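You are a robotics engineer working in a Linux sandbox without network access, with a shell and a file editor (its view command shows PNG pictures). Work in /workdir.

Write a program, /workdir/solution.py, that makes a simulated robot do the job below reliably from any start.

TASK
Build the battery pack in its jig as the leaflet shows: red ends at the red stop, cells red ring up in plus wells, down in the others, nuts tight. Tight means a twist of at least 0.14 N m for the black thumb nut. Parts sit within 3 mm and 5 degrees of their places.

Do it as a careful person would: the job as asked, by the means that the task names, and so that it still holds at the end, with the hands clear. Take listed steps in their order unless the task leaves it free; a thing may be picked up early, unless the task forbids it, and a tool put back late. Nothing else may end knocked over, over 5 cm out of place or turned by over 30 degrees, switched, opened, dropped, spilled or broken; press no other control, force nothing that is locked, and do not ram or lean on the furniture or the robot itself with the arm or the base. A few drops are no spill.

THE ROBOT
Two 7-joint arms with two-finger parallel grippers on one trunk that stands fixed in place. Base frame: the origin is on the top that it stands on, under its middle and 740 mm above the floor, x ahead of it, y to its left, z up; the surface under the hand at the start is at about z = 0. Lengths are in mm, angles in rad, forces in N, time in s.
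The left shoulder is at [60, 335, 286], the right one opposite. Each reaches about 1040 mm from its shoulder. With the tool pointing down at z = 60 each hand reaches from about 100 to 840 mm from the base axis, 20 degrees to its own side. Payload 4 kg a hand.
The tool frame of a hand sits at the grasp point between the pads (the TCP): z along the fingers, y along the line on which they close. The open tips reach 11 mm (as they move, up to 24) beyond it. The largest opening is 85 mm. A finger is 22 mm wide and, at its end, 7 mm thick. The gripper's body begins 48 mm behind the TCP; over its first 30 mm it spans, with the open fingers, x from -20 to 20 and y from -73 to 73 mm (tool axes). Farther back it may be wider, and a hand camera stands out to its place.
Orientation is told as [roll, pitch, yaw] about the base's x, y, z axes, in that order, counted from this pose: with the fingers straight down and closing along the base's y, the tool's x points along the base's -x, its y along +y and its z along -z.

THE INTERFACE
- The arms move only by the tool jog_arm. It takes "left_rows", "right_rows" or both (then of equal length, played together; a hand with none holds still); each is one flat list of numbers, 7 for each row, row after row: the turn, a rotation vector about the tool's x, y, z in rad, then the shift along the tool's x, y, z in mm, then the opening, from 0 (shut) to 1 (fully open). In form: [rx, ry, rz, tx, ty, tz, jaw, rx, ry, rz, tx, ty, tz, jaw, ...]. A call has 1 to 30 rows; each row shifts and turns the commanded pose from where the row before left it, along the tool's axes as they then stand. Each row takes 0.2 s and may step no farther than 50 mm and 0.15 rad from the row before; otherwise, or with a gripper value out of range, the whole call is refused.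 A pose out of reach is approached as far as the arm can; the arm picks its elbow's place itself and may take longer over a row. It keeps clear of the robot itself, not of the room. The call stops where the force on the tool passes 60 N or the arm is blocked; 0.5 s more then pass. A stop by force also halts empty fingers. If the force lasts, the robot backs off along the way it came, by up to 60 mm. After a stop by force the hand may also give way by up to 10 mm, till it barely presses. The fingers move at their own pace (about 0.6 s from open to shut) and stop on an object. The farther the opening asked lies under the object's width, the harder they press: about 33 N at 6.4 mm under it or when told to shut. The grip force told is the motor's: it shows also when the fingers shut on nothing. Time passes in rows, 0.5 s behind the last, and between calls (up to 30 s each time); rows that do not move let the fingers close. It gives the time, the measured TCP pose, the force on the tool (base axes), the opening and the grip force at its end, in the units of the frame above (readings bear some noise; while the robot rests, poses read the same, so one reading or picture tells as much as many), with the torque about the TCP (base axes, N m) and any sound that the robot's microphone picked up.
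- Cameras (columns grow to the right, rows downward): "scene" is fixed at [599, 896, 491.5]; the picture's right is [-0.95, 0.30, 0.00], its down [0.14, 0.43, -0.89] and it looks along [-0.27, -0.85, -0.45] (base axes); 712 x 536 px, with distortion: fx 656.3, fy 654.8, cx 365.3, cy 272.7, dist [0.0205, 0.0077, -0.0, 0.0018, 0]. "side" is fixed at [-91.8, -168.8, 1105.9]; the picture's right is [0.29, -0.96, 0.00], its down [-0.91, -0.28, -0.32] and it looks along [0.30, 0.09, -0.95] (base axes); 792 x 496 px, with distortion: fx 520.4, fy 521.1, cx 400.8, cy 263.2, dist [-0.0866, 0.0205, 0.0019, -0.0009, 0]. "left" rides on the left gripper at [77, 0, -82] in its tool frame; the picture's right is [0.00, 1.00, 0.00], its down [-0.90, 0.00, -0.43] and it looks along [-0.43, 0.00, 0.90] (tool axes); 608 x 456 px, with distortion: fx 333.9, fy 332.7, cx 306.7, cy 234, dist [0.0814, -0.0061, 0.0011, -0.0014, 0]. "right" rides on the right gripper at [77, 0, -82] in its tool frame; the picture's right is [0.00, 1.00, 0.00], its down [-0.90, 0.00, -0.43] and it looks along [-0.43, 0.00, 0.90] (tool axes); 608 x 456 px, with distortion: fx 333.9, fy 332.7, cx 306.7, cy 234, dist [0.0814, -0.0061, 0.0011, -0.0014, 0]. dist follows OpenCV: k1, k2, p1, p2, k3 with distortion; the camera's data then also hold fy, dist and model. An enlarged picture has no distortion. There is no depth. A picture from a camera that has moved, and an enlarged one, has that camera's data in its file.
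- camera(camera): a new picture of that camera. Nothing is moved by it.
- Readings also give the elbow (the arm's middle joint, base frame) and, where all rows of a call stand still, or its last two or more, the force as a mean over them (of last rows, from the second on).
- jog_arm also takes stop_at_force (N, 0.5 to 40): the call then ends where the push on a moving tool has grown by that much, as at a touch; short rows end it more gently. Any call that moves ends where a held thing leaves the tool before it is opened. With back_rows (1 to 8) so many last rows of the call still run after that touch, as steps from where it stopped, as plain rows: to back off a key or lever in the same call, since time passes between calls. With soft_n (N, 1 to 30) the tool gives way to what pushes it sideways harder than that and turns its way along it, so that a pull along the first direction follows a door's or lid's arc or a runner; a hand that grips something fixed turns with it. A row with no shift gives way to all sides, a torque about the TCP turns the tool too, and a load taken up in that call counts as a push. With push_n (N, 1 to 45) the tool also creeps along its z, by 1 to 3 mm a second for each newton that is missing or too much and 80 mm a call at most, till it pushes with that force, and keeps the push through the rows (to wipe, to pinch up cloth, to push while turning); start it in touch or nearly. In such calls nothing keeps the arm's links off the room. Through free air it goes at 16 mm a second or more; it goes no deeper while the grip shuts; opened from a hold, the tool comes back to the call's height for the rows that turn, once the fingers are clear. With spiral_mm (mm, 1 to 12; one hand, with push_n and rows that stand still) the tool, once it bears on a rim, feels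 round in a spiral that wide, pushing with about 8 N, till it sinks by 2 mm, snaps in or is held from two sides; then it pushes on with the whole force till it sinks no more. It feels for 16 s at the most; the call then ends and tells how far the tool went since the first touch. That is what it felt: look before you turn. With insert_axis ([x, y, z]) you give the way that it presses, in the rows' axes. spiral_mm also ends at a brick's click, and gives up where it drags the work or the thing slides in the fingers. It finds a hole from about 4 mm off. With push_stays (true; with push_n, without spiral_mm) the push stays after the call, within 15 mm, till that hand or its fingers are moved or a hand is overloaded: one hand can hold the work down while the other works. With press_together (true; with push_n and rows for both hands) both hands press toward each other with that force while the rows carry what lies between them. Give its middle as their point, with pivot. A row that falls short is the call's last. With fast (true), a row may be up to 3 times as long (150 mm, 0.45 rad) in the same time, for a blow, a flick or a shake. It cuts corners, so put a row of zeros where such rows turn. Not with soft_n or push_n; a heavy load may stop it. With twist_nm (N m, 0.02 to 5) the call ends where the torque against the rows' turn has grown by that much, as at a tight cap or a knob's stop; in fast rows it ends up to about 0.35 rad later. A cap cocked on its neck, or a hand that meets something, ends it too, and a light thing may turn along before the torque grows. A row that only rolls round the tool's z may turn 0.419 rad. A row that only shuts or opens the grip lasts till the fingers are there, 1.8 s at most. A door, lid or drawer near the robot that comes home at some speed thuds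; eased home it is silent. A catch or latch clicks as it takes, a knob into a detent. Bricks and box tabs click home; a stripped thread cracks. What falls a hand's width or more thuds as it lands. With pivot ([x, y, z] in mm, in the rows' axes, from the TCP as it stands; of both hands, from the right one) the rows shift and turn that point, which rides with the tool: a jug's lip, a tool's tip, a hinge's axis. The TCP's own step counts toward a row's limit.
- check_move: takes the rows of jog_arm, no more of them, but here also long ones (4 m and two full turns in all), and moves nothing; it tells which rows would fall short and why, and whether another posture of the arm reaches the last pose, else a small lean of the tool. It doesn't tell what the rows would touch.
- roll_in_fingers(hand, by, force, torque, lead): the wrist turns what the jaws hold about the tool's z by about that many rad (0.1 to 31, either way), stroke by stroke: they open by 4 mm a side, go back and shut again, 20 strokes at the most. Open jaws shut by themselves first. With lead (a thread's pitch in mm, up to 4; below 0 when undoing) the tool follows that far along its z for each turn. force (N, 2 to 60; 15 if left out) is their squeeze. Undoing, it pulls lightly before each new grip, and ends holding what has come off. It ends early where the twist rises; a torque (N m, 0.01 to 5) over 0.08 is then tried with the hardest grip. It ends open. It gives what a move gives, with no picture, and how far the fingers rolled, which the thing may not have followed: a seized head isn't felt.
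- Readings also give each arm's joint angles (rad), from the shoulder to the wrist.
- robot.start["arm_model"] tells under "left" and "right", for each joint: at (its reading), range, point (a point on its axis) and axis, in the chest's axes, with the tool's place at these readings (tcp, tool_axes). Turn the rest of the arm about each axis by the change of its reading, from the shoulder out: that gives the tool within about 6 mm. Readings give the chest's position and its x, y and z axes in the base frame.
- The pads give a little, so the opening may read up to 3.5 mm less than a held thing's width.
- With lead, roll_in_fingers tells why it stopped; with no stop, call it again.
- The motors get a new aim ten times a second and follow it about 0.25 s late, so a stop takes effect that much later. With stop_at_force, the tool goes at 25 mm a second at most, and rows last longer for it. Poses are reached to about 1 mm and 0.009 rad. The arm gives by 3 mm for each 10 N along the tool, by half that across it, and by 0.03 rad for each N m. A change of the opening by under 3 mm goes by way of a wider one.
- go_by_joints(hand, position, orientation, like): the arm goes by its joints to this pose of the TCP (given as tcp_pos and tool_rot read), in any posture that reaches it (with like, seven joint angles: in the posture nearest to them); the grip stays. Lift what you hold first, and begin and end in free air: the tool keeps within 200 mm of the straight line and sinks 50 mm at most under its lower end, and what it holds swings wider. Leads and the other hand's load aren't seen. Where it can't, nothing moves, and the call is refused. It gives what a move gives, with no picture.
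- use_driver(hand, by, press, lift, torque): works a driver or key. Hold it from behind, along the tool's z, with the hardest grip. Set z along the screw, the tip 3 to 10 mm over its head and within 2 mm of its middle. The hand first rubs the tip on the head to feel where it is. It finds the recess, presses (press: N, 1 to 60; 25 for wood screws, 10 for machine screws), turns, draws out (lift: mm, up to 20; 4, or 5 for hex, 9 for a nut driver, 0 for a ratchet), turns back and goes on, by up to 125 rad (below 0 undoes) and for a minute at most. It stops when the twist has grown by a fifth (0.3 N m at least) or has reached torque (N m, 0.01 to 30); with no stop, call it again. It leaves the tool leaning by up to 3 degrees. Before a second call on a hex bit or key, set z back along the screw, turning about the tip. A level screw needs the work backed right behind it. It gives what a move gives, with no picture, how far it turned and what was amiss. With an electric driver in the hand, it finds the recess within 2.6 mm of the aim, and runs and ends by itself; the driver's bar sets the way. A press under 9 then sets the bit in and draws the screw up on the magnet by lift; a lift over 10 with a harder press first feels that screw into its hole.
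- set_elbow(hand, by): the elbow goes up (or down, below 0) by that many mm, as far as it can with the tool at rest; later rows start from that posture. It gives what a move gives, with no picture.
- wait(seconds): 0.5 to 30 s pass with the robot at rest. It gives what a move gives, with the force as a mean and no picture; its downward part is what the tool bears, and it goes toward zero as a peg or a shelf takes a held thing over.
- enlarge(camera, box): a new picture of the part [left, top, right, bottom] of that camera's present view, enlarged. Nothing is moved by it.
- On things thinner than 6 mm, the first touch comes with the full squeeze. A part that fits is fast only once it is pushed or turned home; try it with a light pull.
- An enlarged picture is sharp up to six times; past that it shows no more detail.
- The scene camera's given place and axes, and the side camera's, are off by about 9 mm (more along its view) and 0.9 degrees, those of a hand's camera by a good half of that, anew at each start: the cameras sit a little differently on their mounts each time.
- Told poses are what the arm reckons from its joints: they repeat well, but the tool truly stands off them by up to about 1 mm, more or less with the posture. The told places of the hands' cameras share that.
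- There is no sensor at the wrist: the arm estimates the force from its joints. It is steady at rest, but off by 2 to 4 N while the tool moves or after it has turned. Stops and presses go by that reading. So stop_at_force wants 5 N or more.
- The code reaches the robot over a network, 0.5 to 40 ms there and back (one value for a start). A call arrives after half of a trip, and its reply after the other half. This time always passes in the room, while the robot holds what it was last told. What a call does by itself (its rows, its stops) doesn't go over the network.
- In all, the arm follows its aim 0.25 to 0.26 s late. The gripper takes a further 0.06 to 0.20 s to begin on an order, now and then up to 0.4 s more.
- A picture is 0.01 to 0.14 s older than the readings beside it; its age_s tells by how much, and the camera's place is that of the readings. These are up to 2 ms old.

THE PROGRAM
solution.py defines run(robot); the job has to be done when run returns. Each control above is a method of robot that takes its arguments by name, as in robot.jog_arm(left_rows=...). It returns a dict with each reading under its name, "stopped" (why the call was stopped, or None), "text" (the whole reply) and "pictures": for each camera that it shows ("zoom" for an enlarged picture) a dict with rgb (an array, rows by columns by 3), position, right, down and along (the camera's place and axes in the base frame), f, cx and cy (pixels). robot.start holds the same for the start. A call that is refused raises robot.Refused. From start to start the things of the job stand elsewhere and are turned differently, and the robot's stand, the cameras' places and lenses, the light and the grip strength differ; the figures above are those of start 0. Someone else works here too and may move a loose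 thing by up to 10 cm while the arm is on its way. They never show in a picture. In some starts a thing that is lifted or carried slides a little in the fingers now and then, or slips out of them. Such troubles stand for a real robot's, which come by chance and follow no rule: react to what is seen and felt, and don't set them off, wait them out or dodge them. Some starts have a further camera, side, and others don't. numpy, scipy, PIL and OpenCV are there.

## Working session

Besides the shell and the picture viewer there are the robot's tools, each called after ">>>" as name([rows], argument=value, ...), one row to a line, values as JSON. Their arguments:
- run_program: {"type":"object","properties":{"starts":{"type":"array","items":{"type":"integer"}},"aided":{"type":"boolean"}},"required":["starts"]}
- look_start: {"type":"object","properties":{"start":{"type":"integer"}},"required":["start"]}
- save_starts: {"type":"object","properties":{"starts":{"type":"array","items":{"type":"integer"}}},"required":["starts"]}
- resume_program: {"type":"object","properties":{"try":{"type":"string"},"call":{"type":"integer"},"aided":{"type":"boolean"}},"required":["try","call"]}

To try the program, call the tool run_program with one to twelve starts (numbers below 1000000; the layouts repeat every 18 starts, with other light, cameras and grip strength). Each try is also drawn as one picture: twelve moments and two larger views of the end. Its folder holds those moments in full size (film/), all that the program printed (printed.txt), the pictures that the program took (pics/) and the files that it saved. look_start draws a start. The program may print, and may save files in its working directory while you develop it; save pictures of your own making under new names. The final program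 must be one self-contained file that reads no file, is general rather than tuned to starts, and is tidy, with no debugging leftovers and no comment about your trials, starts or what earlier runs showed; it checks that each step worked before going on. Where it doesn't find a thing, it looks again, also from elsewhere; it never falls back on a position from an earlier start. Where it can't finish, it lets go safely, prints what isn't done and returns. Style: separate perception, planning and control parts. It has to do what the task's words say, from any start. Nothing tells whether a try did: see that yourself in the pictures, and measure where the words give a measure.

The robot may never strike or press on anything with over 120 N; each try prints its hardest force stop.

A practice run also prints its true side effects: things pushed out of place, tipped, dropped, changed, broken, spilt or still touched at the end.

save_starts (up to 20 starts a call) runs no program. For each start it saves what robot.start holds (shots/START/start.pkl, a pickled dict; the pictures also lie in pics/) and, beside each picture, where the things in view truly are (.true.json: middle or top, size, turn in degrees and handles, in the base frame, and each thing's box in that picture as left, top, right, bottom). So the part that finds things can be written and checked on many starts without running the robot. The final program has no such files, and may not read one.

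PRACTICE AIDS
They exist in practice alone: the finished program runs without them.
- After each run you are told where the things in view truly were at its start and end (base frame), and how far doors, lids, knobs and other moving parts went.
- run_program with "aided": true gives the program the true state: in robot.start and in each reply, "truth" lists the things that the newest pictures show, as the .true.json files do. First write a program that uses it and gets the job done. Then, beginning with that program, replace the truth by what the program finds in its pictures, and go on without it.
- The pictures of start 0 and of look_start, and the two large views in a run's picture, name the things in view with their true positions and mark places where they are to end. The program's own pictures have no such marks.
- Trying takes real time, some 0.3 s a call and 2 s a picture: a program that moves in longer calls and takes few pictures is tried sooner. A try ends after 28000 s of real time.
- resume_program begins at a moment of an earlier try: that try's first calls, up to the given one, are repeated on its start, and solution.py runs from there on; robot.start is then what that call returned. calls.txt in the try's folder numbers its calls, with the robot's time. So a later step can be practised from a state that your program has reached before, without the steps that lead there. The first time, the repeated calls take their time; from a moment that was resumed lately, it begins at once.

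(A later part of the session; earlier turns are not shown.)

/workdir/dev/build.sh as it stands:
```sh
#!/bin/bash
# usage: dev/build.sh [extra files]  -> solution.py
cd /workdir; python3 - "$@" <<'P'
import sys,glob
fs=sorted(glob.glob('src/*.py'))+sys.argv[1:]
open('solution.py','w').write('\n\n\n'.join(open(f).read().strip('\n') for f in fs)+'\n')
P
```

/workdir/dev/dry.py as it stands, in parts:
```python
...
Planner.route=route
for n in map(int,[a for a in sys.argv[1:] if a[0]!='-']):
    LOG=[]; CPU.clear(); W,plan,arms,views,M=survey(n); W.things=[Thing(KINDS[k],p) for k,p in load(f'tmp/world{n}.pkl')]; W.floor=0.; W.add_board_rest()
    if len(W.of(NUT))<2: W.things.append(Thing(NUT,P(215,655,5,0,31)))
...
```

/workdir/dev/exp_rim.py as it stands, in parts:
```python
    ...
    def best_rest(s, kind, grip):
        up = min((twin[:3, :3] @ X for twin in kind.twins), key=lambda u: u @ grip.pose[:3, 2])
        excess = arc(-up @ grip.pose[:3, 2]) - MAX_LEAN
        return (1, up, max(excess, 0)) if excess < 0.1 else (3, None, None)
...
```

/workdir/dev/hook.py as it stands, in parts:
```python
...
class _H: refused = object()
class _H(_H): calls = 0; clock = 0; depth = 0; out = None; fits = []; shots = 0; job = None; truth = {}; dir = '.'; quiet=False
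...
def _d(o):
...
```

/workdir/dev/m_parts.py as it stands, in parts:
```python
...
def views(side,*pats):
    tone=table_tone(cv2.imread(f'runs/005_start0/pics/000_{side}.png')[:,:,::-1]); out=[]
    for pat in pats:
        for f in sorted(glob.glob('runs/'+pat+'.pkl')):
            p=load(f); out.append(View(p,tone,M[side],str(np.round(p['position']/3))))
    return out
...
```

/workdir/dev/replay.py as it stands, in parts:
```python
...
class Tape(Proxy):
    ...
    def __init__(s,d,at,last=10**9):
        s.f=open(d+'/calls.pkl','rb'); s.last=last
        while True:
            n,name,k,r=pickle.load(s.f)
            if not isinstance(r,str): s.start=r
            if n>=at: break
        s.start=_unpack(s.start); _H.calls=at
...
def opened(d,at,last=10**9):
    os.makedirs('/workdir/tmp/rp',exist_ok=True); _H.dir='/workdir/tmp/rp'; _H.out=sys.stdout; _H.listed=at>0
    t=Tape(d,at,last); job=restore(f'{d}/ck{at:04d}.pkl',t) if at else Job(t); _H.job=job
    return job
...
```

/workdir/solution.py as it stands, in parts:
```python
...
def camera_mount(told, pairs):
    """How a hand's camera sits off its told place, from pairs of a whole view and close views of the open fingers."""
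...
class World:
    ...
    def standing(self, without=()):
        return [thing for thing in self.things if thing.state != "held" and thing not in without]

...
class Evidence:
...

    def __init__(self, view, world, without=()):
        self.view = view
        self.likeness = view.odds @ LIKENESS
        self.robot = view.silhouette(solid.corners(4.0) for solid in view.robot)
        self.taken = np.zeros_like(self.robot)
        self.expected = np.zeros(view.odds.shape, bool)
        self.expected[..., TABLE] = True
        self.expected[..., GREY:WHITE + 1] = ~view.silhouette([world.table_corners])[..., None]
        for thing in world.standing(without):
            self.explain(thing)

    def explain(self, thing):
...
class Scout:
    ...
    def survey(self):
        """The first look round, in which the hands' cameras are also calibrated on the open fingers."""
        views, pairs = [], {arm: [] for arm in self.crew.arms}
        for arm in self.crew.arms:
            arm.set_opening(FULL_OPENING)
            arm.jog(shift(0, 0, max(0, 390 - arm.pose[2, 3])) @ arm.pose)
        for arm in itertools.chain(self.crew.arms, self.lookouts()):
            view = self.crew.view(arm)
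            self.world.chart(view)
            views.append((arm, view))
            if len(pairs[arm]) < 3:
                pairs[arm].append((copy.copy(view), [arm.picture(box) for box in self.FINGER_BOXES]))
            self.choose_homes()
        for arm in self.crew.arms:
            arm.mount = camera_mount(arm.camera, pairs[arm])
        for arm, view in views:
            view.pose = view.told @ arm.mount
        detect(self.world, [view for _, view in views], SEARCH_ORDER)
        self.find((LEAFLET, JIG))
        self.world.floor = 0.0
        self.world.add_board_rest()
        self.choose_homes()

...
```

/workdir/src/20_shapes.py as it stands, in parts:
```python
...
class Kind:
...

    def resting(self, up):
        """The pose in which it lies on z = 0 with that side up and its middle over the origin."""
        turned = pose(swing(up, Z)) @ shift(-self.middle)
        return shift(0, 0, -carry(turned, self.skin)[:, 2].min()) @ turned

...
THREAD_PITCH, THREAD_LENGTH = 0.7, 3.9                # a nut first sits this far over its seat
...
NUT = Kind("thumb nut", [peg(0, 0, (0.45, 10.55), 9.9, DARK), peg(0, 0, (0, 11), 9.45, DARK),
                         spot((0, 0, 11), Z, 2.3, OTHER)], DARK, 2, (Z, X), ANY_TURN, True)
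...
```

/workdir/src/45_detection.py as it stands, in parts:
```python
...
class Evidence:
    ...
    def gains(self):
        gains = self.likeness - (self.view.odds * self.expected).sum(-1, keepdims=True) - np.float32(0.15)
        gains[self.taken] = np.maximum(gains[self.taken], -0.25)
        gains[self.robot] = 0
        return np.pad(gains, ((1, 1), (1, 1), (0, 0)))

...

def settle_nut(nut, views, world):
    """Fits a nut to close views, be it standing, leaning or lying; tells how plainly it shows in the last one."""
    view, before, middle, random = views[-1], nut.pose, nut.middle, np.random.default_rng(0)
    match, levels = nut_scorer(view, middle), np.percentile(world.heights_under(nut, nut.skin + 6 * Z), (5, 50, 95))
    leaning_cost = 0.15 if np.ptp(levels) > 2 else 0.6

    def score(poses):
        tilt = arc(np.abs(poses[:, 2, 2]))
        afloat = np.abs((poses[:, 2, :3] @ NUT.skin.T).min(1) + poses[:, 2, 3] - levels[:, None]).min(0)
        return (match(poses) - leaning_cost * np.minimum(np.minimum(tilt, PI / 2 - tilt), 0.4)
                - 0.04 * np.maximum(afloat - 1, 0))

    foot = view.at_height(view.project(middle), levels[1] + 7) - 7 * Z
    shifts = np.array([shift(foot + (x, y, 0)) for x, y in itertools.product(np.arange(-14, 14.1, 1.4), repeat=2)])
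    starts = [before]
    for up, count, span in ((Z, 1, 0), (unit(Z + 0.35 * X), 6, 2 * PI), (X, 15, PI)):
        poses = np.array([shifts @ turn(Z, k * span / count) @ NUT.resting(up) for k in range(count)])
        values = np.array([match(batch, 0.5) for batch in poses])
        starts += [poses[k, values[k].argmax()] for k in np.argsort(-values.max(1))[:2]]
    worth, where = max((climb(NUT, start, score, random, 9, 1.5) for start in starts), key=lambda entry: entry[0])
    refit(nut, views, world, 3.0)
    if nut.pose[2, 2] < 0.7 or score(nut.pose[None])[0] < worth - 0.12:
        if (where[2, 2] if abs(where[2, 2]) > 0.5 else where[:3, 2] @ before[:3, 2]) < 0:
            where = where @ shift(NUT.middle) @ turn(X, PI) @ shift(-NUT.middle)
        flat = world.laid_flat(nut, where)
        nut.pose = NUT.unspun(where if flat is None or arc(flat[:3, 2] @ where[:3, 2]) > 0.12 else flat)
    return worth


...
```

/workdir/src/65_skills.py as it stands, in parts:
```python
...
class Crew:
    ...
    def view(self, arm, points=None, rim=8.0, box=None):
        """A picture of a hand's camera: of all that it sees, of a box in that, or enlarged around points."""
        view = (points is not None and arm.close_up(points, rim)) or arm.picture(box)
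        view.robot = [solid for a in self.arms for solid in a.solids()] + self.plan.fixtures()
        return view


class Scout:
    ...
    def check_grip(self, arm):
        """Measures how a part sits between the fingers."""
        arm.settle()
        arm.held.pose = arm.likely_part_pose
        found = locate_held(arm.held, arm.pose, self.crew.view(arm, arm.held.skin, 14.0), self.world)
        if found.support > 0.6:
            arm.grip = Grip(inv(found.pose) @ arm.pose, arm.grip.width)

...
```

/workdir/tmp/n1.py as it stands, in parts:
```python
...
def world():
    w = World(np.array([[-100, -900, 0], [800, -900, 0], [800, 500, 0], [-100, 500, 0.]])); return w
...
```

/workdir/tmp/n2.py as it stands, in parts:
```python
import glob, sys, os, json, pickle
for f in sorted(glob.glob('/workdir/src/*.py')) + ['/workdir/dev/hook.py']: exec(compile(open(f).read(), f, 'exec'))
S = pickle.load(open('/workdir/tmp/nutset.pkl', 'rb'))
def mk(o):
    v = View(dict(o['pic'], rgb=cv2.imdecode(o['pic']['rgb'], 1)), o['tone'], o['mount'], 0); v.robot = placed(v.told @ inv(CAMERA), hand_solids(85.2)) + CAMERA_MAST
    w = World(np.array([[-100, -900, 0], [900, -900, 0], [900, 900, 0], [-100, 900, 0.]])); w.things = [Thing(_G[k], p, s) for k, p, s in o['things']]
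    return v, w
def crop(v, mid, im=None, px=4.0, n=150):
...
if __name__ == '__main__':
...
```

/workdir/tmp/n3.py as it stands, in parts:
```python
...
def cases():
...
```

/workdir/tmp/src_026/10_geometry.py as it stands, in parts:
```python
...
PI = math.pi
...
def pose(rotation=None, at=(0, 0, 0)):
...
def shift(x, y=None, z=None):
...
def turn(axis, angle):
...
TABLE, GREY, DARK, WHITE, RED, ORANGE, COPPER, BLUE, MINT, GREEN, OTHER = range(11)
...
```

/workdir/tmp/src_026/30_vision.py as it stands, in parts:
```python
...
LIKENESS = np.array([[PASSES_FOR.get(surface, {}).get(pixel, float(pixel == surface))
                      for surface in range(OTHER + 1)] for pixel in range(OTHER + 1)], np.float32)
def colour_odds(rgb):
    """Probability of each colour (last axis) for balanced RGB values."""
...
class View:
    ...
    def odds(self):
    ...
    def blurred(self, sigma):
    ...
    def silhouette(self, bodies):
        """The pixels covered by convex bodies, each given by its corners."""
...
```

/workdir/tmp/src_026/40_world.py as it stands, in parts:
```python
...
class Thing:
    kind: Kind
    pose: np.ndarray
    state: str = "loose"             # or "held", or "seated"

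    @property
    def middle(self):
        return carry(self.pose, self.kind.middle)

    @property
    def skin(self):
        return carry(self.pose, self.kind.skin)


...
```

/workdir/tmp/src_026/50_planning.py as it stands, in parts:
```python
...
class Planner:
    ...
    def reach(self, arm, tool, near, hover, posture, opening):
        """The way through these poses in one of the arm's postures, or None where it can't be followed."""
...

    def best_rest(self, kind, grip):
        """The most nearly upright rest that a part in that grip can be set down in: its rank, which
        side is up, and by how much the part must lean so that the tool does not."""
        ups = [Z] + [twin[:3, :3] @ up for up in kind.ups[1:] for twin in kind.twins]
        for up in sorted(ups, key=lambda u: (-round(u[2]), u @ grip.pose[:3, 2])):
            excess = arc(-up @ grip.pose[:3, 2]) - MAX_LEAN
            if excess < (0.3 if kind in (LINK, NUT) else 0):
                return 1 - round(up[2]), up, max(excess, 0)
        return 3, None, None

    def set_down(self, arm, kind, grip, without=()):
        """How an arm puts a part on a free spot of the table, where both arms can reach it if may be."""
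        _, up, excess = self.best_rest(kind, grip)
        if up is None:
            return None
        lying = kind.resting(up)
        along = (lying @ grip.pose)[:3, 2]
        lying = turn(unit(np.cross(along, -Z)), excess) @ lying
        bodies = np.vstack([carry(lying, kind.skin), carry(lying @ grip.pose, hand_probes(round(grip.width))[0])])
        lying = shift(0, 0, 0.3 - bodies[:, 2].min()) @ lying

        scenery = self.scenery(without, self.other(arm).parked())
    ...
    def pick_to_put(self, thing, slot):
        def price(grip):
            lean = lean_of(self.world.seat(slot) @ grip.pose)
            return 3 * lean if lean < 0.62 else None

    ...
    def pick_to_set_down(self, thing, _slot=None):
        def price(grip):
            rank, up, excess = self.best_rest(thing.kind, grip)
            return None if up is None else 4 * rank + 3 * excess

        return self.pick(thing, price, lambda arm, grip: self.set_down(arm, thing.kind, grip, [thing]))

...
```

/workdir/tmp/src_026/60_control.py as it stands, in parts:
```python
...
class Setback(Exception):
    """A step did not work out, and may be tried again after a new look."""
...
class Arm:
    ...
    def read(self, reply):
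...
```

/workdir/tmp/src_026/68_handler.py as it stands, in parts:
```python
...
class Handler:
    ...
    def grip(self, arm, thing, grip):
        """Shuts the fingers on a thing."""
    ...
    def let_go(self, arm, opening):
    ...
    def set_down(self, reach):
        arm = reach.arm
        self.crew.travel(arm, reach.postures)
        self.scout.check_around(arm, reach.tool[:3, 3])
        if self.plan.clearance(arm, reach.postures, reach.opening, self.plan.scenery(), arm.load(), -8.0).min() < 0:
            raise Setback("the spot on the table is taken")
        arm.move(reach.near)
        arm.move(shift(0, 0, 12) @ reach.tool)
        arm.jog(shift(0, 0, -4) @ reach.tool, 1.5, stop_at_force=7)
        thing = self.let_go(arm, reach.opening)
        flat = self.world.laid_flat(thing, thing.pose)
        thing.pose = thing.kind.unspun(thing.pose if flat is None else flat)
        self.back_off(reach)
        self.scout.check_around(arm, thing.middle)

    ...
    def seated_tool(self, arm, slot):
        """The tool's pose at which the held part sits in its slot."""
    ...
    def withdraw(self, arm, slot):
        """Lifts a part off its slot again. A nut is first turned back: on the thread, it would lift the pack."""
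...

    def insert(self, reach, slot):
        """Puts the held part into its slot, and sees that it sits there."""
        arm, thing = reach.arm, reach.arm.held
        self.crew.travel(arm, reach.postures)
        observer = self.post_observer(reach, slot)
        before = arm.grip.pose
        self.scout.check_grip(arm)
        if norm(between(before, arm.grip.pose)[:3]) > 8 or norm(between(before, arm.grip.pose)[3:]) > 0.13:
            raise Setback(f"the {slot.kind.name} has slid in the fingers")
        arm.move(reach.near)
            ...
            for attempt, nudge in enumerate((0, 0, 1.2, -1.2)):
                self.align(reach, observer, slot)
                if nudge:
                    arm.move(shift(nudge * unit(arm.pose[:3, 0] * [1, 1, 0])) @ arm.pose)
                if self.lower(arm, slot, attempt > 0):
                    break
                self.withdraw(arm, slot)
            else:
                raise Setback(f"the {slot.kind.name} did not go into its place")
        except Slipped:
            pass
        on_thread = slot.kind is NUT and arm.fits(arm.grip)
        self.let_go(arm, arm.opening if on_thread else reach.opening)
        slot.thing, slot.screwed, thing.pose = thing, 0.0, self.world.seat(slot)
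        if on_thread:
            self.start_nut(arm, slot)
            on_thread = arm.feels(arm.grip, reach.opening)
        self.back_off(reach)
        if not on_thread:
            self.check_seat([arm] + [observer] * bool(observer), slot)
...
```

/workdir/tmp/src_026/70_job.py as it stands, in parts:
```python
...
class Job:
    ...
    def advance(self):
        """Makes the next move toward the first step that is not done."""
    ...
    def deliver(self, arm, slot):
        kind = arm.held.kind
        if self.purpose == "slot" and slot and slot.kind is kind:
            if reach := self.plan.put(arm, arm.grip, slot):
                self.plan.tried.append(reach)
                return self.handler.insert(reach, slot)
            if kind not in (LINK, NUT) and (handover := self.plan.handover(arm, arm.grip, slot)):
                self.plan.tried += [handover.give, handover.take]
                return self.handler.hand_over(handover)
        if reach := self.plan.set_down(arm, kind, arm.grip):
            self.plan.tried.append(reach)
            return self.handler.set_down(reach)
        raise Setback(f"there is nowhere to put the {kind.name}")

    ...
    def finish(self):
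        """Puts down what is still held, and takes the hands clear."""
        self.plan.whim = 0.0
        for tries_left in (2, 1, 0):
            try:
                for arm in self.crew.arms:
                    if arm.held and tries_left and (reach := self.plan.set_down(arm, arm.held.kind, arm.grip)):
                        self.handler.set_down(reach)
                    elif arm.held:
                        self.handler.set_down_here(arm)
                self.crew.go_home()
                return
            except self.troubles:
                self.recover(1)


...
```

View /workdir/runs/027_start37/film.png

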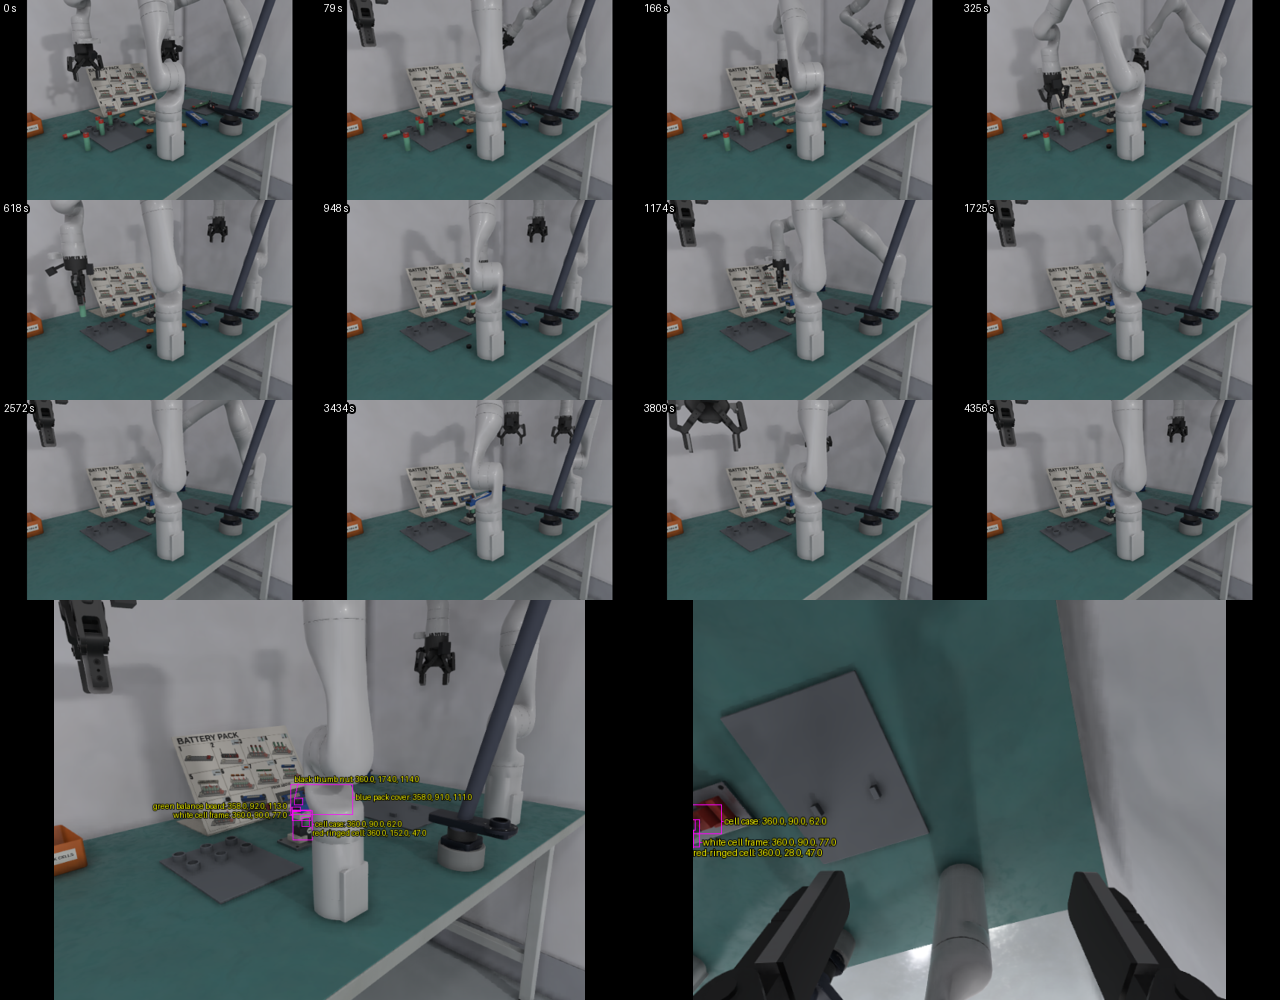

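```bash
cd /workdir; for r in runs/0*; do echo $(basename $r | cut -c1-3) $(stat -c %w $r | cut -c9-16); done | uniq -c | tr '\n' ';'; echo; cat tmp/n3.py; grep -n "TABLE, \|^LIKENESS\|^MAX_LEAN" -A3 src/*.py | head -30; cat dev/replay.py | head -30; cat dev/off.py | head -20; free -m
```

```text
      1 002 23 04:36;      1 003 23 04:38;      1 004 23 04:42;      4 005 23 04:45;      1 007 23 05:12;      1 008 23 05:23;      1 009 23 05:32;      1 010 23 05:45;      2 011 23 06:04;      1 012 23 06:08;      1 012 23 06:07;      1 012 23 06:08;      1 012 23 06:07;      1 012 23 06:08;      1 012 23 06:07;      1 012 23 06:08;      1 012 23 06:07;      2 012 23 06:08;      1 012 23 06:09;      1 012 23 06:08;      4 013 23 06:12;      2 014 23 07:11;      2 015 23 08:16;      2 016 23 09:40;      2 017 23 11:35;      2 018 23 12:39;      1 019 23 13:41;      1 020 23 14:23;      2 021 23 15:08;      4 022 23 16:02;      1 023 23 17:25;      4 024 23 19:11;      4 025 23 20:21;      4 026 23 21:16;      1 027 23 23:42;
import sys
src = open('/workdir/tmp/n2.py').read().split("if __name__")[0]; exec(src)
exec(open('/workdir/tmp/n1.py').read().split("'exec'))")[1].split("if __name__")[0])
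def draw(v, p):
    im = (255 * (v.rgb.clip(0, 255) / 255) ** .6).astype(np.uint8)[:, :, ::-1].copy()
    s = np.sign((v.eye - p[:3, 3]) @ p[:3, 2]); zf = 11 if s > 0 else 0
    for r, z, c in ((9.7, zf, (0, 255, 255)), (2.3, zf, (0, 255, 255)), (9.7, 11 - zf, (255, 0, 255))):
        for u in v.project(carry(p, [r * ray_of(k * PI / (12 if r > 3 else 4)) + z * Z for k in range(24)])): cv2.circle(im, tuple(np.round(u * 16).astype(int).tolist()), int(3 * v.scale(p[:3, 3])), c, -1, cv2.LINE_AA, 4)
    return im
def cases():
    for n, m in ((865, (118, -46, 7)), (868, (120, -46, 7)), (894, (128, 12, 8)), (897, (128, 12, 8)), (924, (148, 32, 9)), (1261, (149, 34, 9)), (1310, (134, 10, 9)), (1613, (140, 20, 9))):
        yield str(n), view(n), world(), np.array(m, float), False
    for i, o in enumerate(S):
        v, w = mk(o); yield str(i), v, w, o['mid'], o['bad']
if __name__ == '__main__':
    ims = []; t0 = time.time()
    for name, v, w, m, bad in cases():
        nut = Thing(NUT, shift(m - NUT.middle)); val = settle_nut(nut, [v], w); p = nut.pose
        det = ''
        print(name, 'BAD' * bad, '%.2f' % val, _d(nut), (nut.middle - m).round(1), det)
        if len(ims) < 8 or bad or val < 0.6 or int(name) % 4 == 0:
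            im = crop(v, m, draw(v, p)); cv2.putText(im, '%s %.2f' % (name, val), (2, 14), 0, .5, (0, 0, 255) if bad else (0, 255, 255), 1); ims.append(im)
    print(time.time() - t0); sheet(ims[:72], 9, 'tmp/a.png')
src/10_geometry.py:109:TABLE, GREY, DARK, WHITE, RED, ORANGE, COPPER, BLUE, MINT, GREEN, OTHER = range(11)
src/10_geometry.py-110-
src/10_geometry.py-111-
src/10_geometry.py-112-@dataclass
--
src/30_vision.py:10:    (TABLE, (-0.38, 0.07), (-0.01, 0.04), (4.35, 0.30), 0.0),
src/30_vision.py-11-    (GREY, (-0.02, 0.06), (0.04, 0.035), (4.45, 0.25), 0.0),
src/30_vision.py-12-    (DARK, (0.0, 0.10), (0.02, 0.07), (3.55, 0.38), 0.0),
src/30_vision.py-13-    (WHITE, (0.03, 0.05), (-0.05, 0.035), (4.95, 0.35), 0.0),
--
src/30_vision.py:27:LIKENESS = np.array([[PASSES_FOR.get(surface, {}).get(pixel, float(pixel == surface))
src/30_vision.py-28-                      for surface in range(OTHER + 1)] for pixel in range(OTHER + 1)], np.float32)
src/30_vision.py-29-
src/30_vision.py-30-
--
src/50_planning.py:6:MAX_LEAN = 0.86              # of the tool from the vertical, near the table
src/50_planning.py-7-NEAR = 55.0                  # the last stretch to a part, along which the hand goes straight
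src/50_planning.py-8-BODY_MARGIN = 6.0            # more room round the robot's own body, short of which it stops by itself
src/50_planning.py-9-
# offline replay of a recorded run from a checkpoint: python3 dev/replay.py RUNDIR CK [LASTCALL]
import glob,sys,os
for f in sorted(glob.glob('/workdir/src/*.py'))+['/workdir/dev/hook.py']: exec(compile(open(f).read(),f,'exec'))
class Done(BaseException): pass
class Tape(Proxy):
    class Refused(Exception): pass
    def __init__(s,d,at,last=10**9):
        s.f=open(d+'/calls.pkl','rb'); s.last=last
        while True:
            n,name,k,r=pickle.load(s.f)
            if not isinstance(r,str): s.start=r
            if n>=at: break
        s.start=_unpack(s.start); _H.calls=at
    def __getattr__(s,name):
        def call(**k):
            try: n,nm,kk,r=pickle.load(s.f)
            except EOFError: raise Done
            if nm!=name or n>s.last: log('TAPE ENDS',n,nm,'asked',name); raise Done
            _H.calls=n
            if isinstance(r,str): raise s.Refused(r)
            _note(name,k,r); return _unpack(r)
        return call
def opened(d,at,last=10**9):
    os.makedirs('/workdir/tmp/rp',exist_ok=True); _H.dir='/workdir/tmp/rp'; _H.out=sys.stdout; _H.listed=at>0
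    t=Tape(d,at,last); job=restore(f'{d}/ck{at:04d}.pkl',t) if at else Job(t); _H.job=job
    return job
if 'LIB' not in globals():
    job=opened(sys.argv[1],*map(int,sys.argv[2:4]))
    if int(sys.argv[2]):
        def once(): del job.scout.survey
import glob,pickle,warnings
for f in sorted(glob.glob('/workdir/src/*.py')): exec(compile(open(f).read(),f,'exec'))
exec(open('/workdir/dev/tools.py').read())
def P(x,y,z,yaw=0,pitch=0): return shift(x,y,z)@turn(Z,math.radians(yaw))@turn(Y,math.radians(pitch))
class FakeRobot:
    class Refused(Exception): pass
    def __init__(s,n): s.start=load(f'/workdir/shots/{n}/start.pkl')
    def camera(s,camera): return s.start
import os
NAMES={'case':CASE,'frame':FRAME,'board':BOARD,'cover':COVER,'cell':CELL,'link':LINK,'nut':NUT,'leaflet':LEAFLET,'bin':BIN,'reel':SPOOL}
def truth(n):
    T={}
    for f in glob.glob(f'/workdir/shots/{n%18}/pics/*.true.json')+glob.glob(f'/workdir/shots/{n%18+18}/pics/*.true.json'):
        d=json.load(open(f)); d=d if isinstance(d,list) else d.get('things',d)
        for t in d:
            k=CELL_HOLDER if t['name']=='cell holder' else PARTS_HOLDER if 'holder' in t['name'] else NAMES[t['name'].split()[-1]]
            if not any(k is a and norm(np.subtract(c,t['centre']))<6 for a,c in T): T[(k,tuple(t['centre']))]=t
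    return [(k,t) for (k,_),t in T.items()]
def survey(n,cache=True):
    d=load(glob.glob(f'/workdir/runs/01[123]_start{n}/survey.pkl')[0]); r=FakeRobot.__new__(FakeRobot); r.start=dict(d['start'],pictures=load(f'/workdir/shots/{n}/start.pkl')['pictures'])
               total        used        free      shared  buff/cache   available
Mem:            3984         366        3628          13         226        3618
Swap:              0           0           0
```

```bash
cd /workdir; export OMP_NUM_THREADS=1; for r in runs/012*; do echo $(stat -c %w $r | cut -c12-19)-$(stat -c %w $r/film.png | cut -c12-19); done | sort | tr '\n' ' '; echo; for r in runs/02[456]*; do echo $(stat -c %w $r | cut -c12-19)-$(stat -c %w $r/film.png | cut -c12-19); done | tr '\n' ' '; echo
cat > tmp/e9.py <<'E'
import glob
def sub(old, new, count=1):
    hits = [f for f in sorted(glob.glob('/workdir/src/*.py')) if old in open(f).read()]
    assert sum(open(f).read().count(old) for f in hits) == count, (old, hits)
    for f in hits:
        s = open(f).read(); open(f, 'w').write(s.replace(old, new))
sub('''    state: str = "loose"             # or "held", or "seated"
''', '''    state: str = "loose"             # or "held", or "seated"
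    upended: bool = False            # felt to be upside down, though it looks upright
''')
sub('''    def resting(self, up):
''', '''    def overturned(self, where):
        """The pose with top and underside swapped."""
        return where @ shift(self.middle) @ turn(X, PI) @ shift(-self.middle)

    def resting(self, up):
''')
sub("where = where @ shift(NUT.middle) @ turn(X, PI) @ shift(-NUT.middle)", "where = NUT.overturned(where)")
sub('''    def best_rest(self, kind, grip):
        """The most nearly upright rest that a part in that grip can be set down in: its rank, which
        side is up, and by how much the part must lean so that the tool does not."""
        ups = [Z] + [twin[:3, :3] @ up for up in kind.ups[1:] for twin in kind.twins]
        for up in sorted(ups, key=lambda u: (-round(u[2]), u @ grip.pose[:3, 2])):
''', '''    def best_rest(self, thing, grip):
        """The most nearly upright rest that a part in that grip can be set down in: its rank, which
        side is up, and by how much the part must lean so that the tool does not."""
        def rank(up):
            return round(up[2]) if thing.upended else 1 - round(up[2])

        kind = thing.kind
        ups = [Z] + [twin[:3, :3] @ up for up in kind.ups[1:] for twin in kind.twins]
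        for up in sorted(ups, key=lambda u: (rank(u), u @ grip.pose[:3, 2])):
''')
sub("return 1 - round(up[2]), up, max(excess, 0)", "return rank(up), up, max(excess, 0)")
sub("def set_down(self, arm, kind, grip, without=()):", "def set_down(self, arm, thing, grip, without=()):")
sub("""        _, up, excess = self.best_rest(kind, grip)
""", """        kind, (_, up, excess) = thing.kind, self.best_rest(thing, grip)
""")
sub("self.best_rest(thing.kind, grip)", "self.best_rest(thing, grip)")
sub("self.set_down(arm, thing.kind, grip, [thing])", "self.set_down(arm, thing, grip, [thing])")
sub("return 3 * lean if lean < 0.62 else None", "return 3 * lean if lean < 0.62 and not thing.upended else None")
sub("self.plan.set_down(arm, kind, arm.grip)", "self.plan.set_down(arm, arm.held, arm.grip)")
sub("self.plan.set_down(arm, arm.held.kind, arm.grip)", "self.plan.set_down(arm, arm.held, arm.grip)")
sub('if self.purpose == "slot" and slot and slot.kind is kind:', 'if self.purpose == "slot" and slot and slot.kind is kind and not arm.held.upended:')
sub('''        thing = self.let_go(arm, reach.opening)
        flat =''', '''        thing = self.let_go(arm, reach.opening)
        if thing.upended and abs(thing.pose[2, 2]) < 0.5:
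            thing.pose, thing.upended = thing.kind.overturned(thing.pose), False
        flat =''')
sub('''    def insert(self, reach, slot):
''', '''    def check_thread(self, arm, slot):
        """A nut that sinks down to the cover without sliding in the fingers has met no thread: it is upside down."""
        def sunk():
            return arm.pose[2, 3] < self.seated_tool(arm, slot)[2, 3] + THREAD_LENGTH / 3

        if sunk():
            self.scout.check_grip(arm)
        if sunk():
            arm.held.upended = True
            self.withdraw(arm, slot)
            raise Setback("the nut meets no thread, and has to be turned over")

    def insert(self, reach, slot):
''')
sub('''                raise Setback(f"the {slot.kind.name} did not go into its place")
''', '''                raise Setback(f"the {slot.kind.name} did not go into its place")
            if slot.kind is NUT:
                self.check_thread(arm, slot)
''')
sub('''def settle_nut(nut, views, world):
''', '''def dullness(nut, view):
    """Which share of a nut's outline in a view is black, or the grey or green that its gloss mirrors."""
    inside = view.silhouette([nut.skin])
    return view.odds[inside][:, [DARK, GREY, TABLE]].sum() / max(inside.sum(), 1)


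def settle_nut(nut, views, world):
''')
E
python3 tmp/e9.py && cat > tmp/n4.py <<'E'
src = open('/workdir/tmp/n3.py').read().split("if __name__ == '__main__':")[0]; exec(src)
out = []
for name, v, w, m, bad in cases():
    nut = Thing(NUT, shift(m - NUT.middle)); val = settle_nut(nut, [v], w)
    out.append('%s%s %.2f/%.2f' % (name, 'B' * bad, val, dullness(nut, v)))
print(' | '.join(out))
E
cat > tmp/n5.py <<'E'
LIB=1; exec(open('/workdir/dev/replay.py').read())
_s=settle_nut
def settle_nut(nut,views,world):
    r=_s(nut,views,world)
    if r>.4: print('SETTLE',_H.calls,_d(nut),'%.2f %.2f'%(r,dullness(nut,views[-1])),flush=True)
    return r
for ck,last in ((782,791),(1708,1723),(1723,1730),(1742,1751),(1751,1760),(2047,2064)):
    try: job=opened('/workdir/runs/027_start37',ck if ck not in(1723,1751) else 1708 if ck==1723 else 1742,last)
    except Exception as e: print(e); continue
    if ck in (1708,1742): continue
    _H.out=open('/dev/null','w')
    try: job.advance()
    except (Done,Setback) as e: pass
E
(timeout 100 python3 tmp/n4.py > tmp/n4.txt 2>&1 &); timeout 100 python3 tmp/n5.py 2>&1 | tail -30; sleep 3; cat tmp/n4.txt
```

```text
06:07:38-06:10:21 06:07:41-06:10:07 06:07:41-06:10:26 06:07:45-06:10:42 06:08:18-06:10:38 06:08:18-06:10:56 06:08:21-06:10:50 06:08:24-06:11:21 06:08:53-06:11:25 06:08:57-06:11:30 06:08:59-06:11:52 06:09:03-06:11:29 
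19:11:06-19:55:31 19:11:05-19:53:37 19:11:05-19:56:41 19:11:05-19:59:13 20:21:12-21:03:49 20:21:13-21:05:22 20:21:13-21:04:00 20:21:11-21:03:58 21:16:21-22:11:18 21:16:21-22:08:55 21:16:21-22:02:59 21:16:20-22:04:49 
SETTLE 790 thumb nut@[480.6  22.7   9.7]^90 0.64 0.99
SETTLE 791 thumb nut@[482.7 104.6   9.7]^90 0.64 0.99
SETTLE 1723 thumb nut@[348.5  42.1 115.6]^0 0.63 0.86
SETTLE 1727 thumb nut@[354.2  31.4 118.7]^19 0.61 0.94
SETTLE 1730 thumb nut@[350.1  45.3 115.6]^0 0.42 0.95
SETTLE 1751 thumb nut@[373.3  27.2 118.1]^19 0.65 0.88
SETTLE 1757 thumb nut@[375.4  31.7 119.1]^28 0.55 0.95
SETTLE 2064 thumb nut@[367.5  23.8 118.6]^23 0.65 0.93
```

View /workdir/runs/027_start37/o1727_check_target.jpg

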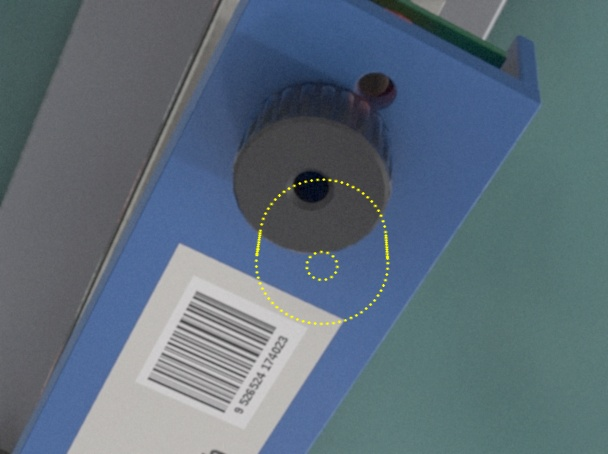

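```bash
cd /workdir; export OMP_NUM_THREADS=1; sed -n 28,125p src/30_vision.py; grep -n "odds\|likeness\|\.gains" src/*.py
```

```text
                      for surface in range(OTHER + 1)] for pixel in range(OTHER + 1)], np.float32)


def colour_odds(rgb):
    """Probability of each colour (last axis) for balanced RGB values."""
    logs = np.log(np.maximum(rgb, 0) + np.float32(6))
    features = logs[..., 0] - logs[..., 1], logs[..., 2] - logs[..., 1], logs.max(-1)
    odds = np.full(rgb.shape[:-1] + (OTHER + 1,), 0.3, np.float32)
    for colour, *bells, link in PALETTE:
        a, b, v = [(f - np.float32(mean)) / np.float32(spread) for f, (mean, spread) in zip(features, bells)]
        if colour == DARK:
            v = np.maximum(v, 0)
        squares = (a * a + b * b - 2 * link * a * b) / (1 - link * link) + v * v
        volume = math.prod(spread for _, spread in bells) * math.sqrt(1 - link * link)
        odds[..., colour] = (1 + squares / 10) ** -6.5 / volume
    return odds / odds.sum(-1, keepdims=True)


def table_tone(rgb):
    """The table top's colour in a picture, or None where too little of it shows."""
    small = cv2.resize(rgb.astype(np.float32), None, fx=0.25, fy=0.25, interpolation=cv2.INTER_AREA) + 1
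    red, blue = small[..., 0] / small[..., 1], small[..., 2] / small[..., 1]
    teal = (red > 0.5) & (red < 0.8) & (blue > 0.85) & (blue < 1.25) & (small[..., 1] > 30)
    return np.median(small[teal], axis=0) - 1 if teal.mean() > 0.1 else None


class View:
    """An undistorted, colour-balanced picture with its camera's pose."""

    def __init__(self, picture, tone, mount=None, station=None, wobble=(0.3, 0.001)):
        self.focal = np.array([picture["f"], picture.get("fy", picture["f"])], float)
        self.centre = np.array([picture["cx"], picture["cy"]], float)
        rgb = np.asarray(picture["rgb"], np.float32)
        if picture.get("dist") is not None:
            matrix = np.vstack([np.c_[np.diag(self.focal), self.centre], Z])
            rgb = cv2.undistort(rgb, matrix, np.asarray(picture["dist"], float))
        self.rgb = rgb * (TABLE_RGB / tone).astype(np.float32)
        self.size = np.array(rgb.shape[1::-1])
        axes = Rotation.from_matrix(np.c_[picture["right"], picture["down"], picture["along"]]).as_matrix()
        self.told = pose(axes, picture["position"])
        self.pose = self.told if mount is None else self.told @ mount
        self.station, self.wobble = station, wobble
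        self.robot = []
        self.blockers = Shape([])
        self._blurred, self._odds = {}, None

    @property
    def eye(self):
        return self.pose[:3, 3]

    @property
    def odds(self):
        if self._odds is None:
            self._odds = colour_odds(self.blurred(1.0))
        return self._odds

    def blurred(self, sigma):
        if sigma not in self._blurred:
            self._blurred[sigma] = cv2.GaussianBlur(self.rgb, (0, 0), sigma)
        return self._blurred[sigma]

    def project(self, points):
        local = carry(inv(self.pose), points)
        return local[..., :2] / np.maximum(local[..., 2:], 1.0) * self.focal + self.centre

    def rays(self, pixels):
        flat = (np.asarray(pixels, float) - self.centre) / self.focal
        return unit(np.concatenate([flat, np.ones_like(flat[..., :1])], -1)) @ self.pose[:3, :3].T

    def at_height(self, pixels, z):
        rays = self.rays(pixels)
        return self.eye + rays * ((z - self.eye[2]) / np.minimum(rays[..., 2:], -0.02))

    def scale(self, point):
        """Pixels for each mm at a point."""
        return self.focal[0] / max((point - self.eye) @ self.pose[:3, 2], 20.0)

    def holds(self, pixels, rim=1.0):
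        return ((pixels >= rim) & (pixels <= self.size - 1 - rim)).all(-1)

    def cast(self, shape, where, pixels):
        return shape.cast(carry(inv(where), self.eye), self.rays(pixels) @ where[:3, :3])

    def silhouette(self, bodies):
        """The pixels covered by convex bodies, each given by its corners."""
        mask = np.zeros(self.size[::-1], np.uint8)
        back = inv(self.pose)
        for corners in bodies:
            local = carry(back, corners)
            front, behind = local[local[:, 2] > 15], local[local[:, 2] <= 15]
            if len(front):
                share = (front[:, None, 2:] - 15) / (front[:, None, 2:] - behind[:, 2:])
                local = np.vstack([front, (front[:, None] + share * (behind - front[:, None])).reshape(-1, 3)])
                pixels = local[:, :2] / local[:, 2:] * self.focal + self.centre
                cv2.fillConvexPoly(mask, cv2.convexHull(np.round(pixels).astype(np.int32)), 1)
        return mask > 0


src/30_vision.py:31:def colour_odds(rgb):
src/30_vision.py:35:    odds = np.full(rgb.shape[:-1] + (OTHER + 1,), 0.3, np.float32)
src/30_vision.py:42:        odds[..., colour] = (1 + squares / 10) ** -6.5 / volume
src/30_vision.py:43:    return odds / odds.sum(-1, keepdims=True)
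src/30_vision.py:72:        self._blurred, self._odds = {}, None
src/30_vision.py:79:    def odds(self):
src/30_vision.py:80:        if self._odds is None:
src/30_vision.py:81:            self._odds = colour_odds(self.blurred(1.0))
src/30_vision.py:82:        return self._odds
src/30_vision.py:176:    odds = colour_odds(profile)
src/30_vision.py:177:    odds[..., ORANGE] = odds[..., COPPER] = odds[..., ORANGE] + odds[..., COPPER]
src/30_vision.py:178:    odds[..., DARK] += 0.3 * odds[..., GREY]
src/30_vision.py:179:    odds[..., GREY] += 0.3 * (odds[..., DARK] + odds[..., WHITE])
src/30_vision.py:180:    odds[..., OTHER] = 0.5
src/30_vision.py:184:        own = odds[rows, :, np.where(colour < 0, opposite, colour)]
src/40_world.py:161:        top = cv2.erode((view.odds[..., TABLE] > 0.6).astype(np.uint8), np.ones((3, 3), np.uint8))
src/45_detection.py:13:        self.likeness = view.odds @ LIKENESS
src/45_detection.py:16:        self.expected = np.zeros(view.odds.shape, bool)
src/45_detection.py:36:        gains = self.likeness - (self.view.odds * self.expected).sum(-1, keepdims=True) - np.float32(0.15)
src/45_detection.py:43:        mask = (self.gains[1:-1, 1:-1, kind.key] > 0.45).astype(np.uint8)
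src/45_detection.py:74:        return (self.gains[rows, columns, kind.surface.colours] * shares).sum(1) * depth ** 2
src/45_detection.py:80:        agree = self.gains[rows, columns, kind.surface.colours] > 0.15
src/45_detection.py:265:        best = max(best, shares @ ((view.odds[rows, columns] * LIKENESS.T[surface.colours]).sum(1) > 0.25))
src/45_detection.py:368:    return view.odds[inside][:, [DARK, GREY, TABLE]].sum() / max(inside.sum(), 1)
```

```bash
cd /workdir; export OMP_NUM_THREADS=1; cat > tmp/e10.py <<'E'
exec(open('/workdir/tmp/e9.py').read().split("sub('''    state")[0])
s = open('/workdir/src/45_detection.py').read()
a, b = s.index('def dullness'), s.index('def settle_nut')
open('/workdir/src/45_detection.py', 'w').write(s[:a] + s[b:])
sub("self._odds = colour_odds(self.blurred(1.0))", "self._odds = colour_odds(cv2.GaussianBlur(self.rgb, (0, 0), 1.0)).astype(np.float16)")
sub("        self.likeness = view.odds @ LIKENESS\n", "")
sub("""        gains = self.likeness - (self.view.odds * self.expected).sum(-1, keepdims=True) - np.float32(0.15)
""", """        odds = self.view.odds.astype(np.float32)
        gains = odds @ LIKENESS - (odds * self.expected).sum(-1, keepdims=True) - np.float32(0.15)
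""")
sub("return np.pad(gains, ((1, 1), (1, 1), (0, 0)))", "return np.pad(gains.astype(np.float16), ((1, 1), (1, 1), (0, 0)))")
E
python3 tmp/e10.py; grep -n "Evidence(" src/*.py; grep -n "def standing" -A4 src/40_world.py
cat >> tmp/m.py <<'E'
print(*map(_d,job.world.things))
E
sed -e 's/^for n in map(int/_ct=Handler.check_thread; _n=[0]\ndef ct(s,arm,slot):\n    _n[0]+=1\n    if _n[0] in (1,3): arm.pose=shift(0,0,-4.5)@arm.pose\n    _ct(s,arm,slot)\nHandler.check_thread=ct\nfor n in map(int/' -e 's/LOG=\[\]; CPU.clear()/LOG=[]; _n[0]=0; CPU.clear()/' dev/dry.py > tmp/dry2.py
(timeout 90 python3 tmp/dry2.py 0 3 > tmp/y2.txt 2>&1 &); timeout 200 python3 tmp/m.py; sleep 2; cat tmp/y2.txt | cut -c1-700
```

```text
src/45_detection.py:227:    evidence = [Evidence(view, world) for view in views] if world.missing(kinds) else []
src/45_detection.py:397:             for view in views for area, pixels in Evidence(view, world).blobs(NUT, world)]
src/45_detection.py:408:    kind, evidence = thing.kind, [Evidence(view, world)]
src/45_detection.py:454:    for index in np.argsort(-Evidence(view, world).score(kind, slides, carry(where, kind.middle)))[:100]:
65:    def standing(self, without=()):
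66-        return [thing for thing in self.things if thing.state != "held" and thing not in without]
67-
68-    def solids(self, without=()):
69-        return [solid for thing in self.standing(without) for solid in placed(thing.pose, thing.kind.solids)]
import 94
survey 512 50.544199792 22 :	  417952 kB
RssAnon:
leaflet@[667.  116.4  99.7]^0 bin@[682.5 673.9  34.9]^0 cell holder@[372.  381.    4.2]^0 parts holder@[ 339.9 -209.3    2.5]^0 jig@[361.7  90.2   6. ]^0 cell case@[ 163.5 -179.4   27.4]^3 pack cover@[198.6  -6.   14. ]^0 cell frame@[404.3 120.6  17.7]^5 balance board@[ 305.8 -207.3   19.1]^2 wire reel@[ 712.  -466.4   25.1]^0 cell@[473.6 534.8  10.6]^90 cell@[371.  237.   15.9]^83 cell@[451.6 353.2  41. ]^0 cell@[304.6 534.2  35.2]^0 cell@[427.  426.6  40.9]^0 cell@[380.9 433.3  41.2]^0 cell link@[535.6 232.5   6.4]^0 cell link@[192.  108.3   6.2]^0 cell link@[244.4 270.6  11.4]^12 thumb nut@[147.9 356.5   5.4]^0 thumb nut@[ 73.6 239.7   5.4]^0 board rest@[ 305.6 -207.8   12. ]^0
the nut at the red end: the nut meets no thread, and has to be turned over
the nut at the white end: the nut meets no thread, and has to be turned over
0 DONE 19s case:r > cell:l > cell:l > cell:l > cell:l H > cell:l H > cell:r H > frame:l > link:l > link:l > link:l/17 >/30 board:l > cover:l > nut:r > DOWN nut:r > nut:l/45 DOWN/45 nut:r/45 DOWN/45 nut:r > DOWN nut:r/29 DOWN/49 nut:r/29 DOWN/49 nut:l > T T {'supply': 7, 'swing': 416, 'set_down': 6}
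```

```bash
cd /workdir; export OMP_NUM_THREADS=1; cat > tmp/e11.py <<'E'
exec(open('/workdir/tmp/e9.py').read().split("sub('''    state")[0])
sub("camera_mount(arm.camera, pairs[arm])", "camera_mount(arm.camera, pairs.pop(arm))")
sub("def __init__(self, view, world, without=()):", "def __init__(self, view, world):")
sub("        for thing in world.standing(without):\n            self.explain(thing)", "        for thing in world.standing():\n            self.explain(thing)")
E
python3 tmp/e11.py; dev/build.sh; python3 -m py_compile solution.py && echo compiled; awk 'length>120{print FILENAME": "FNR}' solution.py; python3 -m pyflakes solution.py 2>&1 | head; cat > tmp/un.py <<'E'
import ast,re,builtins
s=open('/workdir/solution.py').read(); t=ast.parse(s)
names={n.name for n in ast.walk(t) if isinstance(n,(ast.FunctionDef,ast.ClassDef))}|{x.id for n in t.body if isinstance(n,ast.Assign) for g in n.targets for x in ast.walk(g) if isinstance(x,ast.Name)}
print('unused',[n for n in names if len(re.findall(r'\b'+n+r'\b',s))<2])
bound={x.id for x in ast.walk(t) if isinstance(x,ast.Name) and not isinstance(x.ctx,ast.Load)}|names|{a.arg for a in ast.walk(t) if isinstance(a,ast.arg)}|{(a.asname or a.name) for a in ast.walk(t) if isinstance(a,ast.alias)}|{h.name for h in ast.walk(t) if isinstance(h,ast.ExceptHandler)}|set(dir(builtins))
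print('undefined',{x.id for x in ast.walk(t) if isinstance(x,ast.Name)}-bound)
E
python3 tmp/un.py; grep -n "open(\|truth\|pickle" solution.py; cat tmp/y2.txt | tail -1 | cut -c1-400
cat > tmp/n6.py <<'E'
LIB=1; exec(open('/workdir/dev/replay.py').read())
for ck,last in ((822,840),(840,864),(916,937)):
    job=opened('/workdir/runs/027_start37',ck,last)
    try: job.advance()
    except (Done,Setback) as e: print('ended',repr(e))
E
(timeout 80 python3 tmp/n6.py > tmp/y3.txt 2>&1 &); timeout 200 python3 tmp/m.py | cut -c1-100; grep -v '^      \.' tmp/y3.txt | cut -c1-130 | grep -v "fit sup" | tail -42
```

```text
compiled
python3.13: No module named pyflakes
unused ['__post_init__']
undefined set()
3 DONE 32s case:r > cell:l > cell:l > cell:l > cell:l H > cell:r H > cell:l/14 H > frame:r > link:l > link:r > link:l/44 DOWN/45 link:r > board:l > cover:l > nut:r > DOWN nut:r/15 DOWN/14 nut:r > nut:r/29 DOWN/49 nut:l/29 DOWN/49 nut:r > DOWN nut:r/29 DOWN/49 nut:l/29 DOWN/49 nut:r > T T {'supply': 13, 'route': 8, 'swing': 475, 'viewpoint': 6, 'set_down': 14}
import 94
survey 453 50.103034325 22 :	  365164 kB
RssAnon:
leaflet@[667.  116.4  99.7]^0 bin@[682.5 673.9  34.9]^0 cell holder@[372.  381.    4.2]^0 parts hold
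 822      0  pick thumb nut@[499.7 119.6   5.4]^0 right[500. 120.  27.]/0 op42
 825   1173   check_target right thumb nut@[499.7 119.6   5.4]^0
 828   1174      -> thumb nut@[498.7 119.2   6.2]^6
 829   1176   check_again right thumb nut@[498.7 119.2   6.2]^6 
 831   1177      -> thumb nut@[499.5 119.7   5.4]^0
 835   1184      shut 18.3 of 20.0
 838   1187   check_grip right
 840   1188  insert right[360.   5. 136.]/5 op28 the nut at the red end
 841   1191   post_observer right[360.   5. 136.]/5 op28 the nut at the red end
 842   1196      -> left 
 842   1196   check_grip right
 845   1197   sight_slot right left the nut at the red end
 851   1202   sight_slot right left the nut at the red end
 856   1207   sight_slot right left the nut at the red end
 860   1208   lower right the nut at the red end False
 861   1212      height over seat -1.7 [-1.1 -1.7  5.5]
 861   1212   check_grip right
 861   1212    TAPE ENDS 862 jog_arm asked wait
ended Done()
 916   1212  insert left[360. 176. 137.]/0 op28 the nut at the white end
 917   1415   post_observer left[360. 176. 137.]/0 op28 the nut at the white end
 918   1418      -> right 
 918   1418   check_grip left
 921   1420   sight_slot left right the nut at the white end
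 927   1426   sight_slot left right the nut at the white end
 932   1431   lower left the nut at the white end False
 933   1434      ! jog_arm stopped in row 9 (left hand): the force on the tool changed by as much as was asked; the commanded pose
 933   1434      height over seat 3.9 [-1.7 -0.7  0.3]
 935   1496     ! roll_in_fingers None {'fingers rolled': 15.01}
 936   1565     ! roll_in_fingers None {'fingers rolled': 15.01}
 937   1567   TAPE ENDS 938 jog_arm asked jog_arm
ended Done()
```

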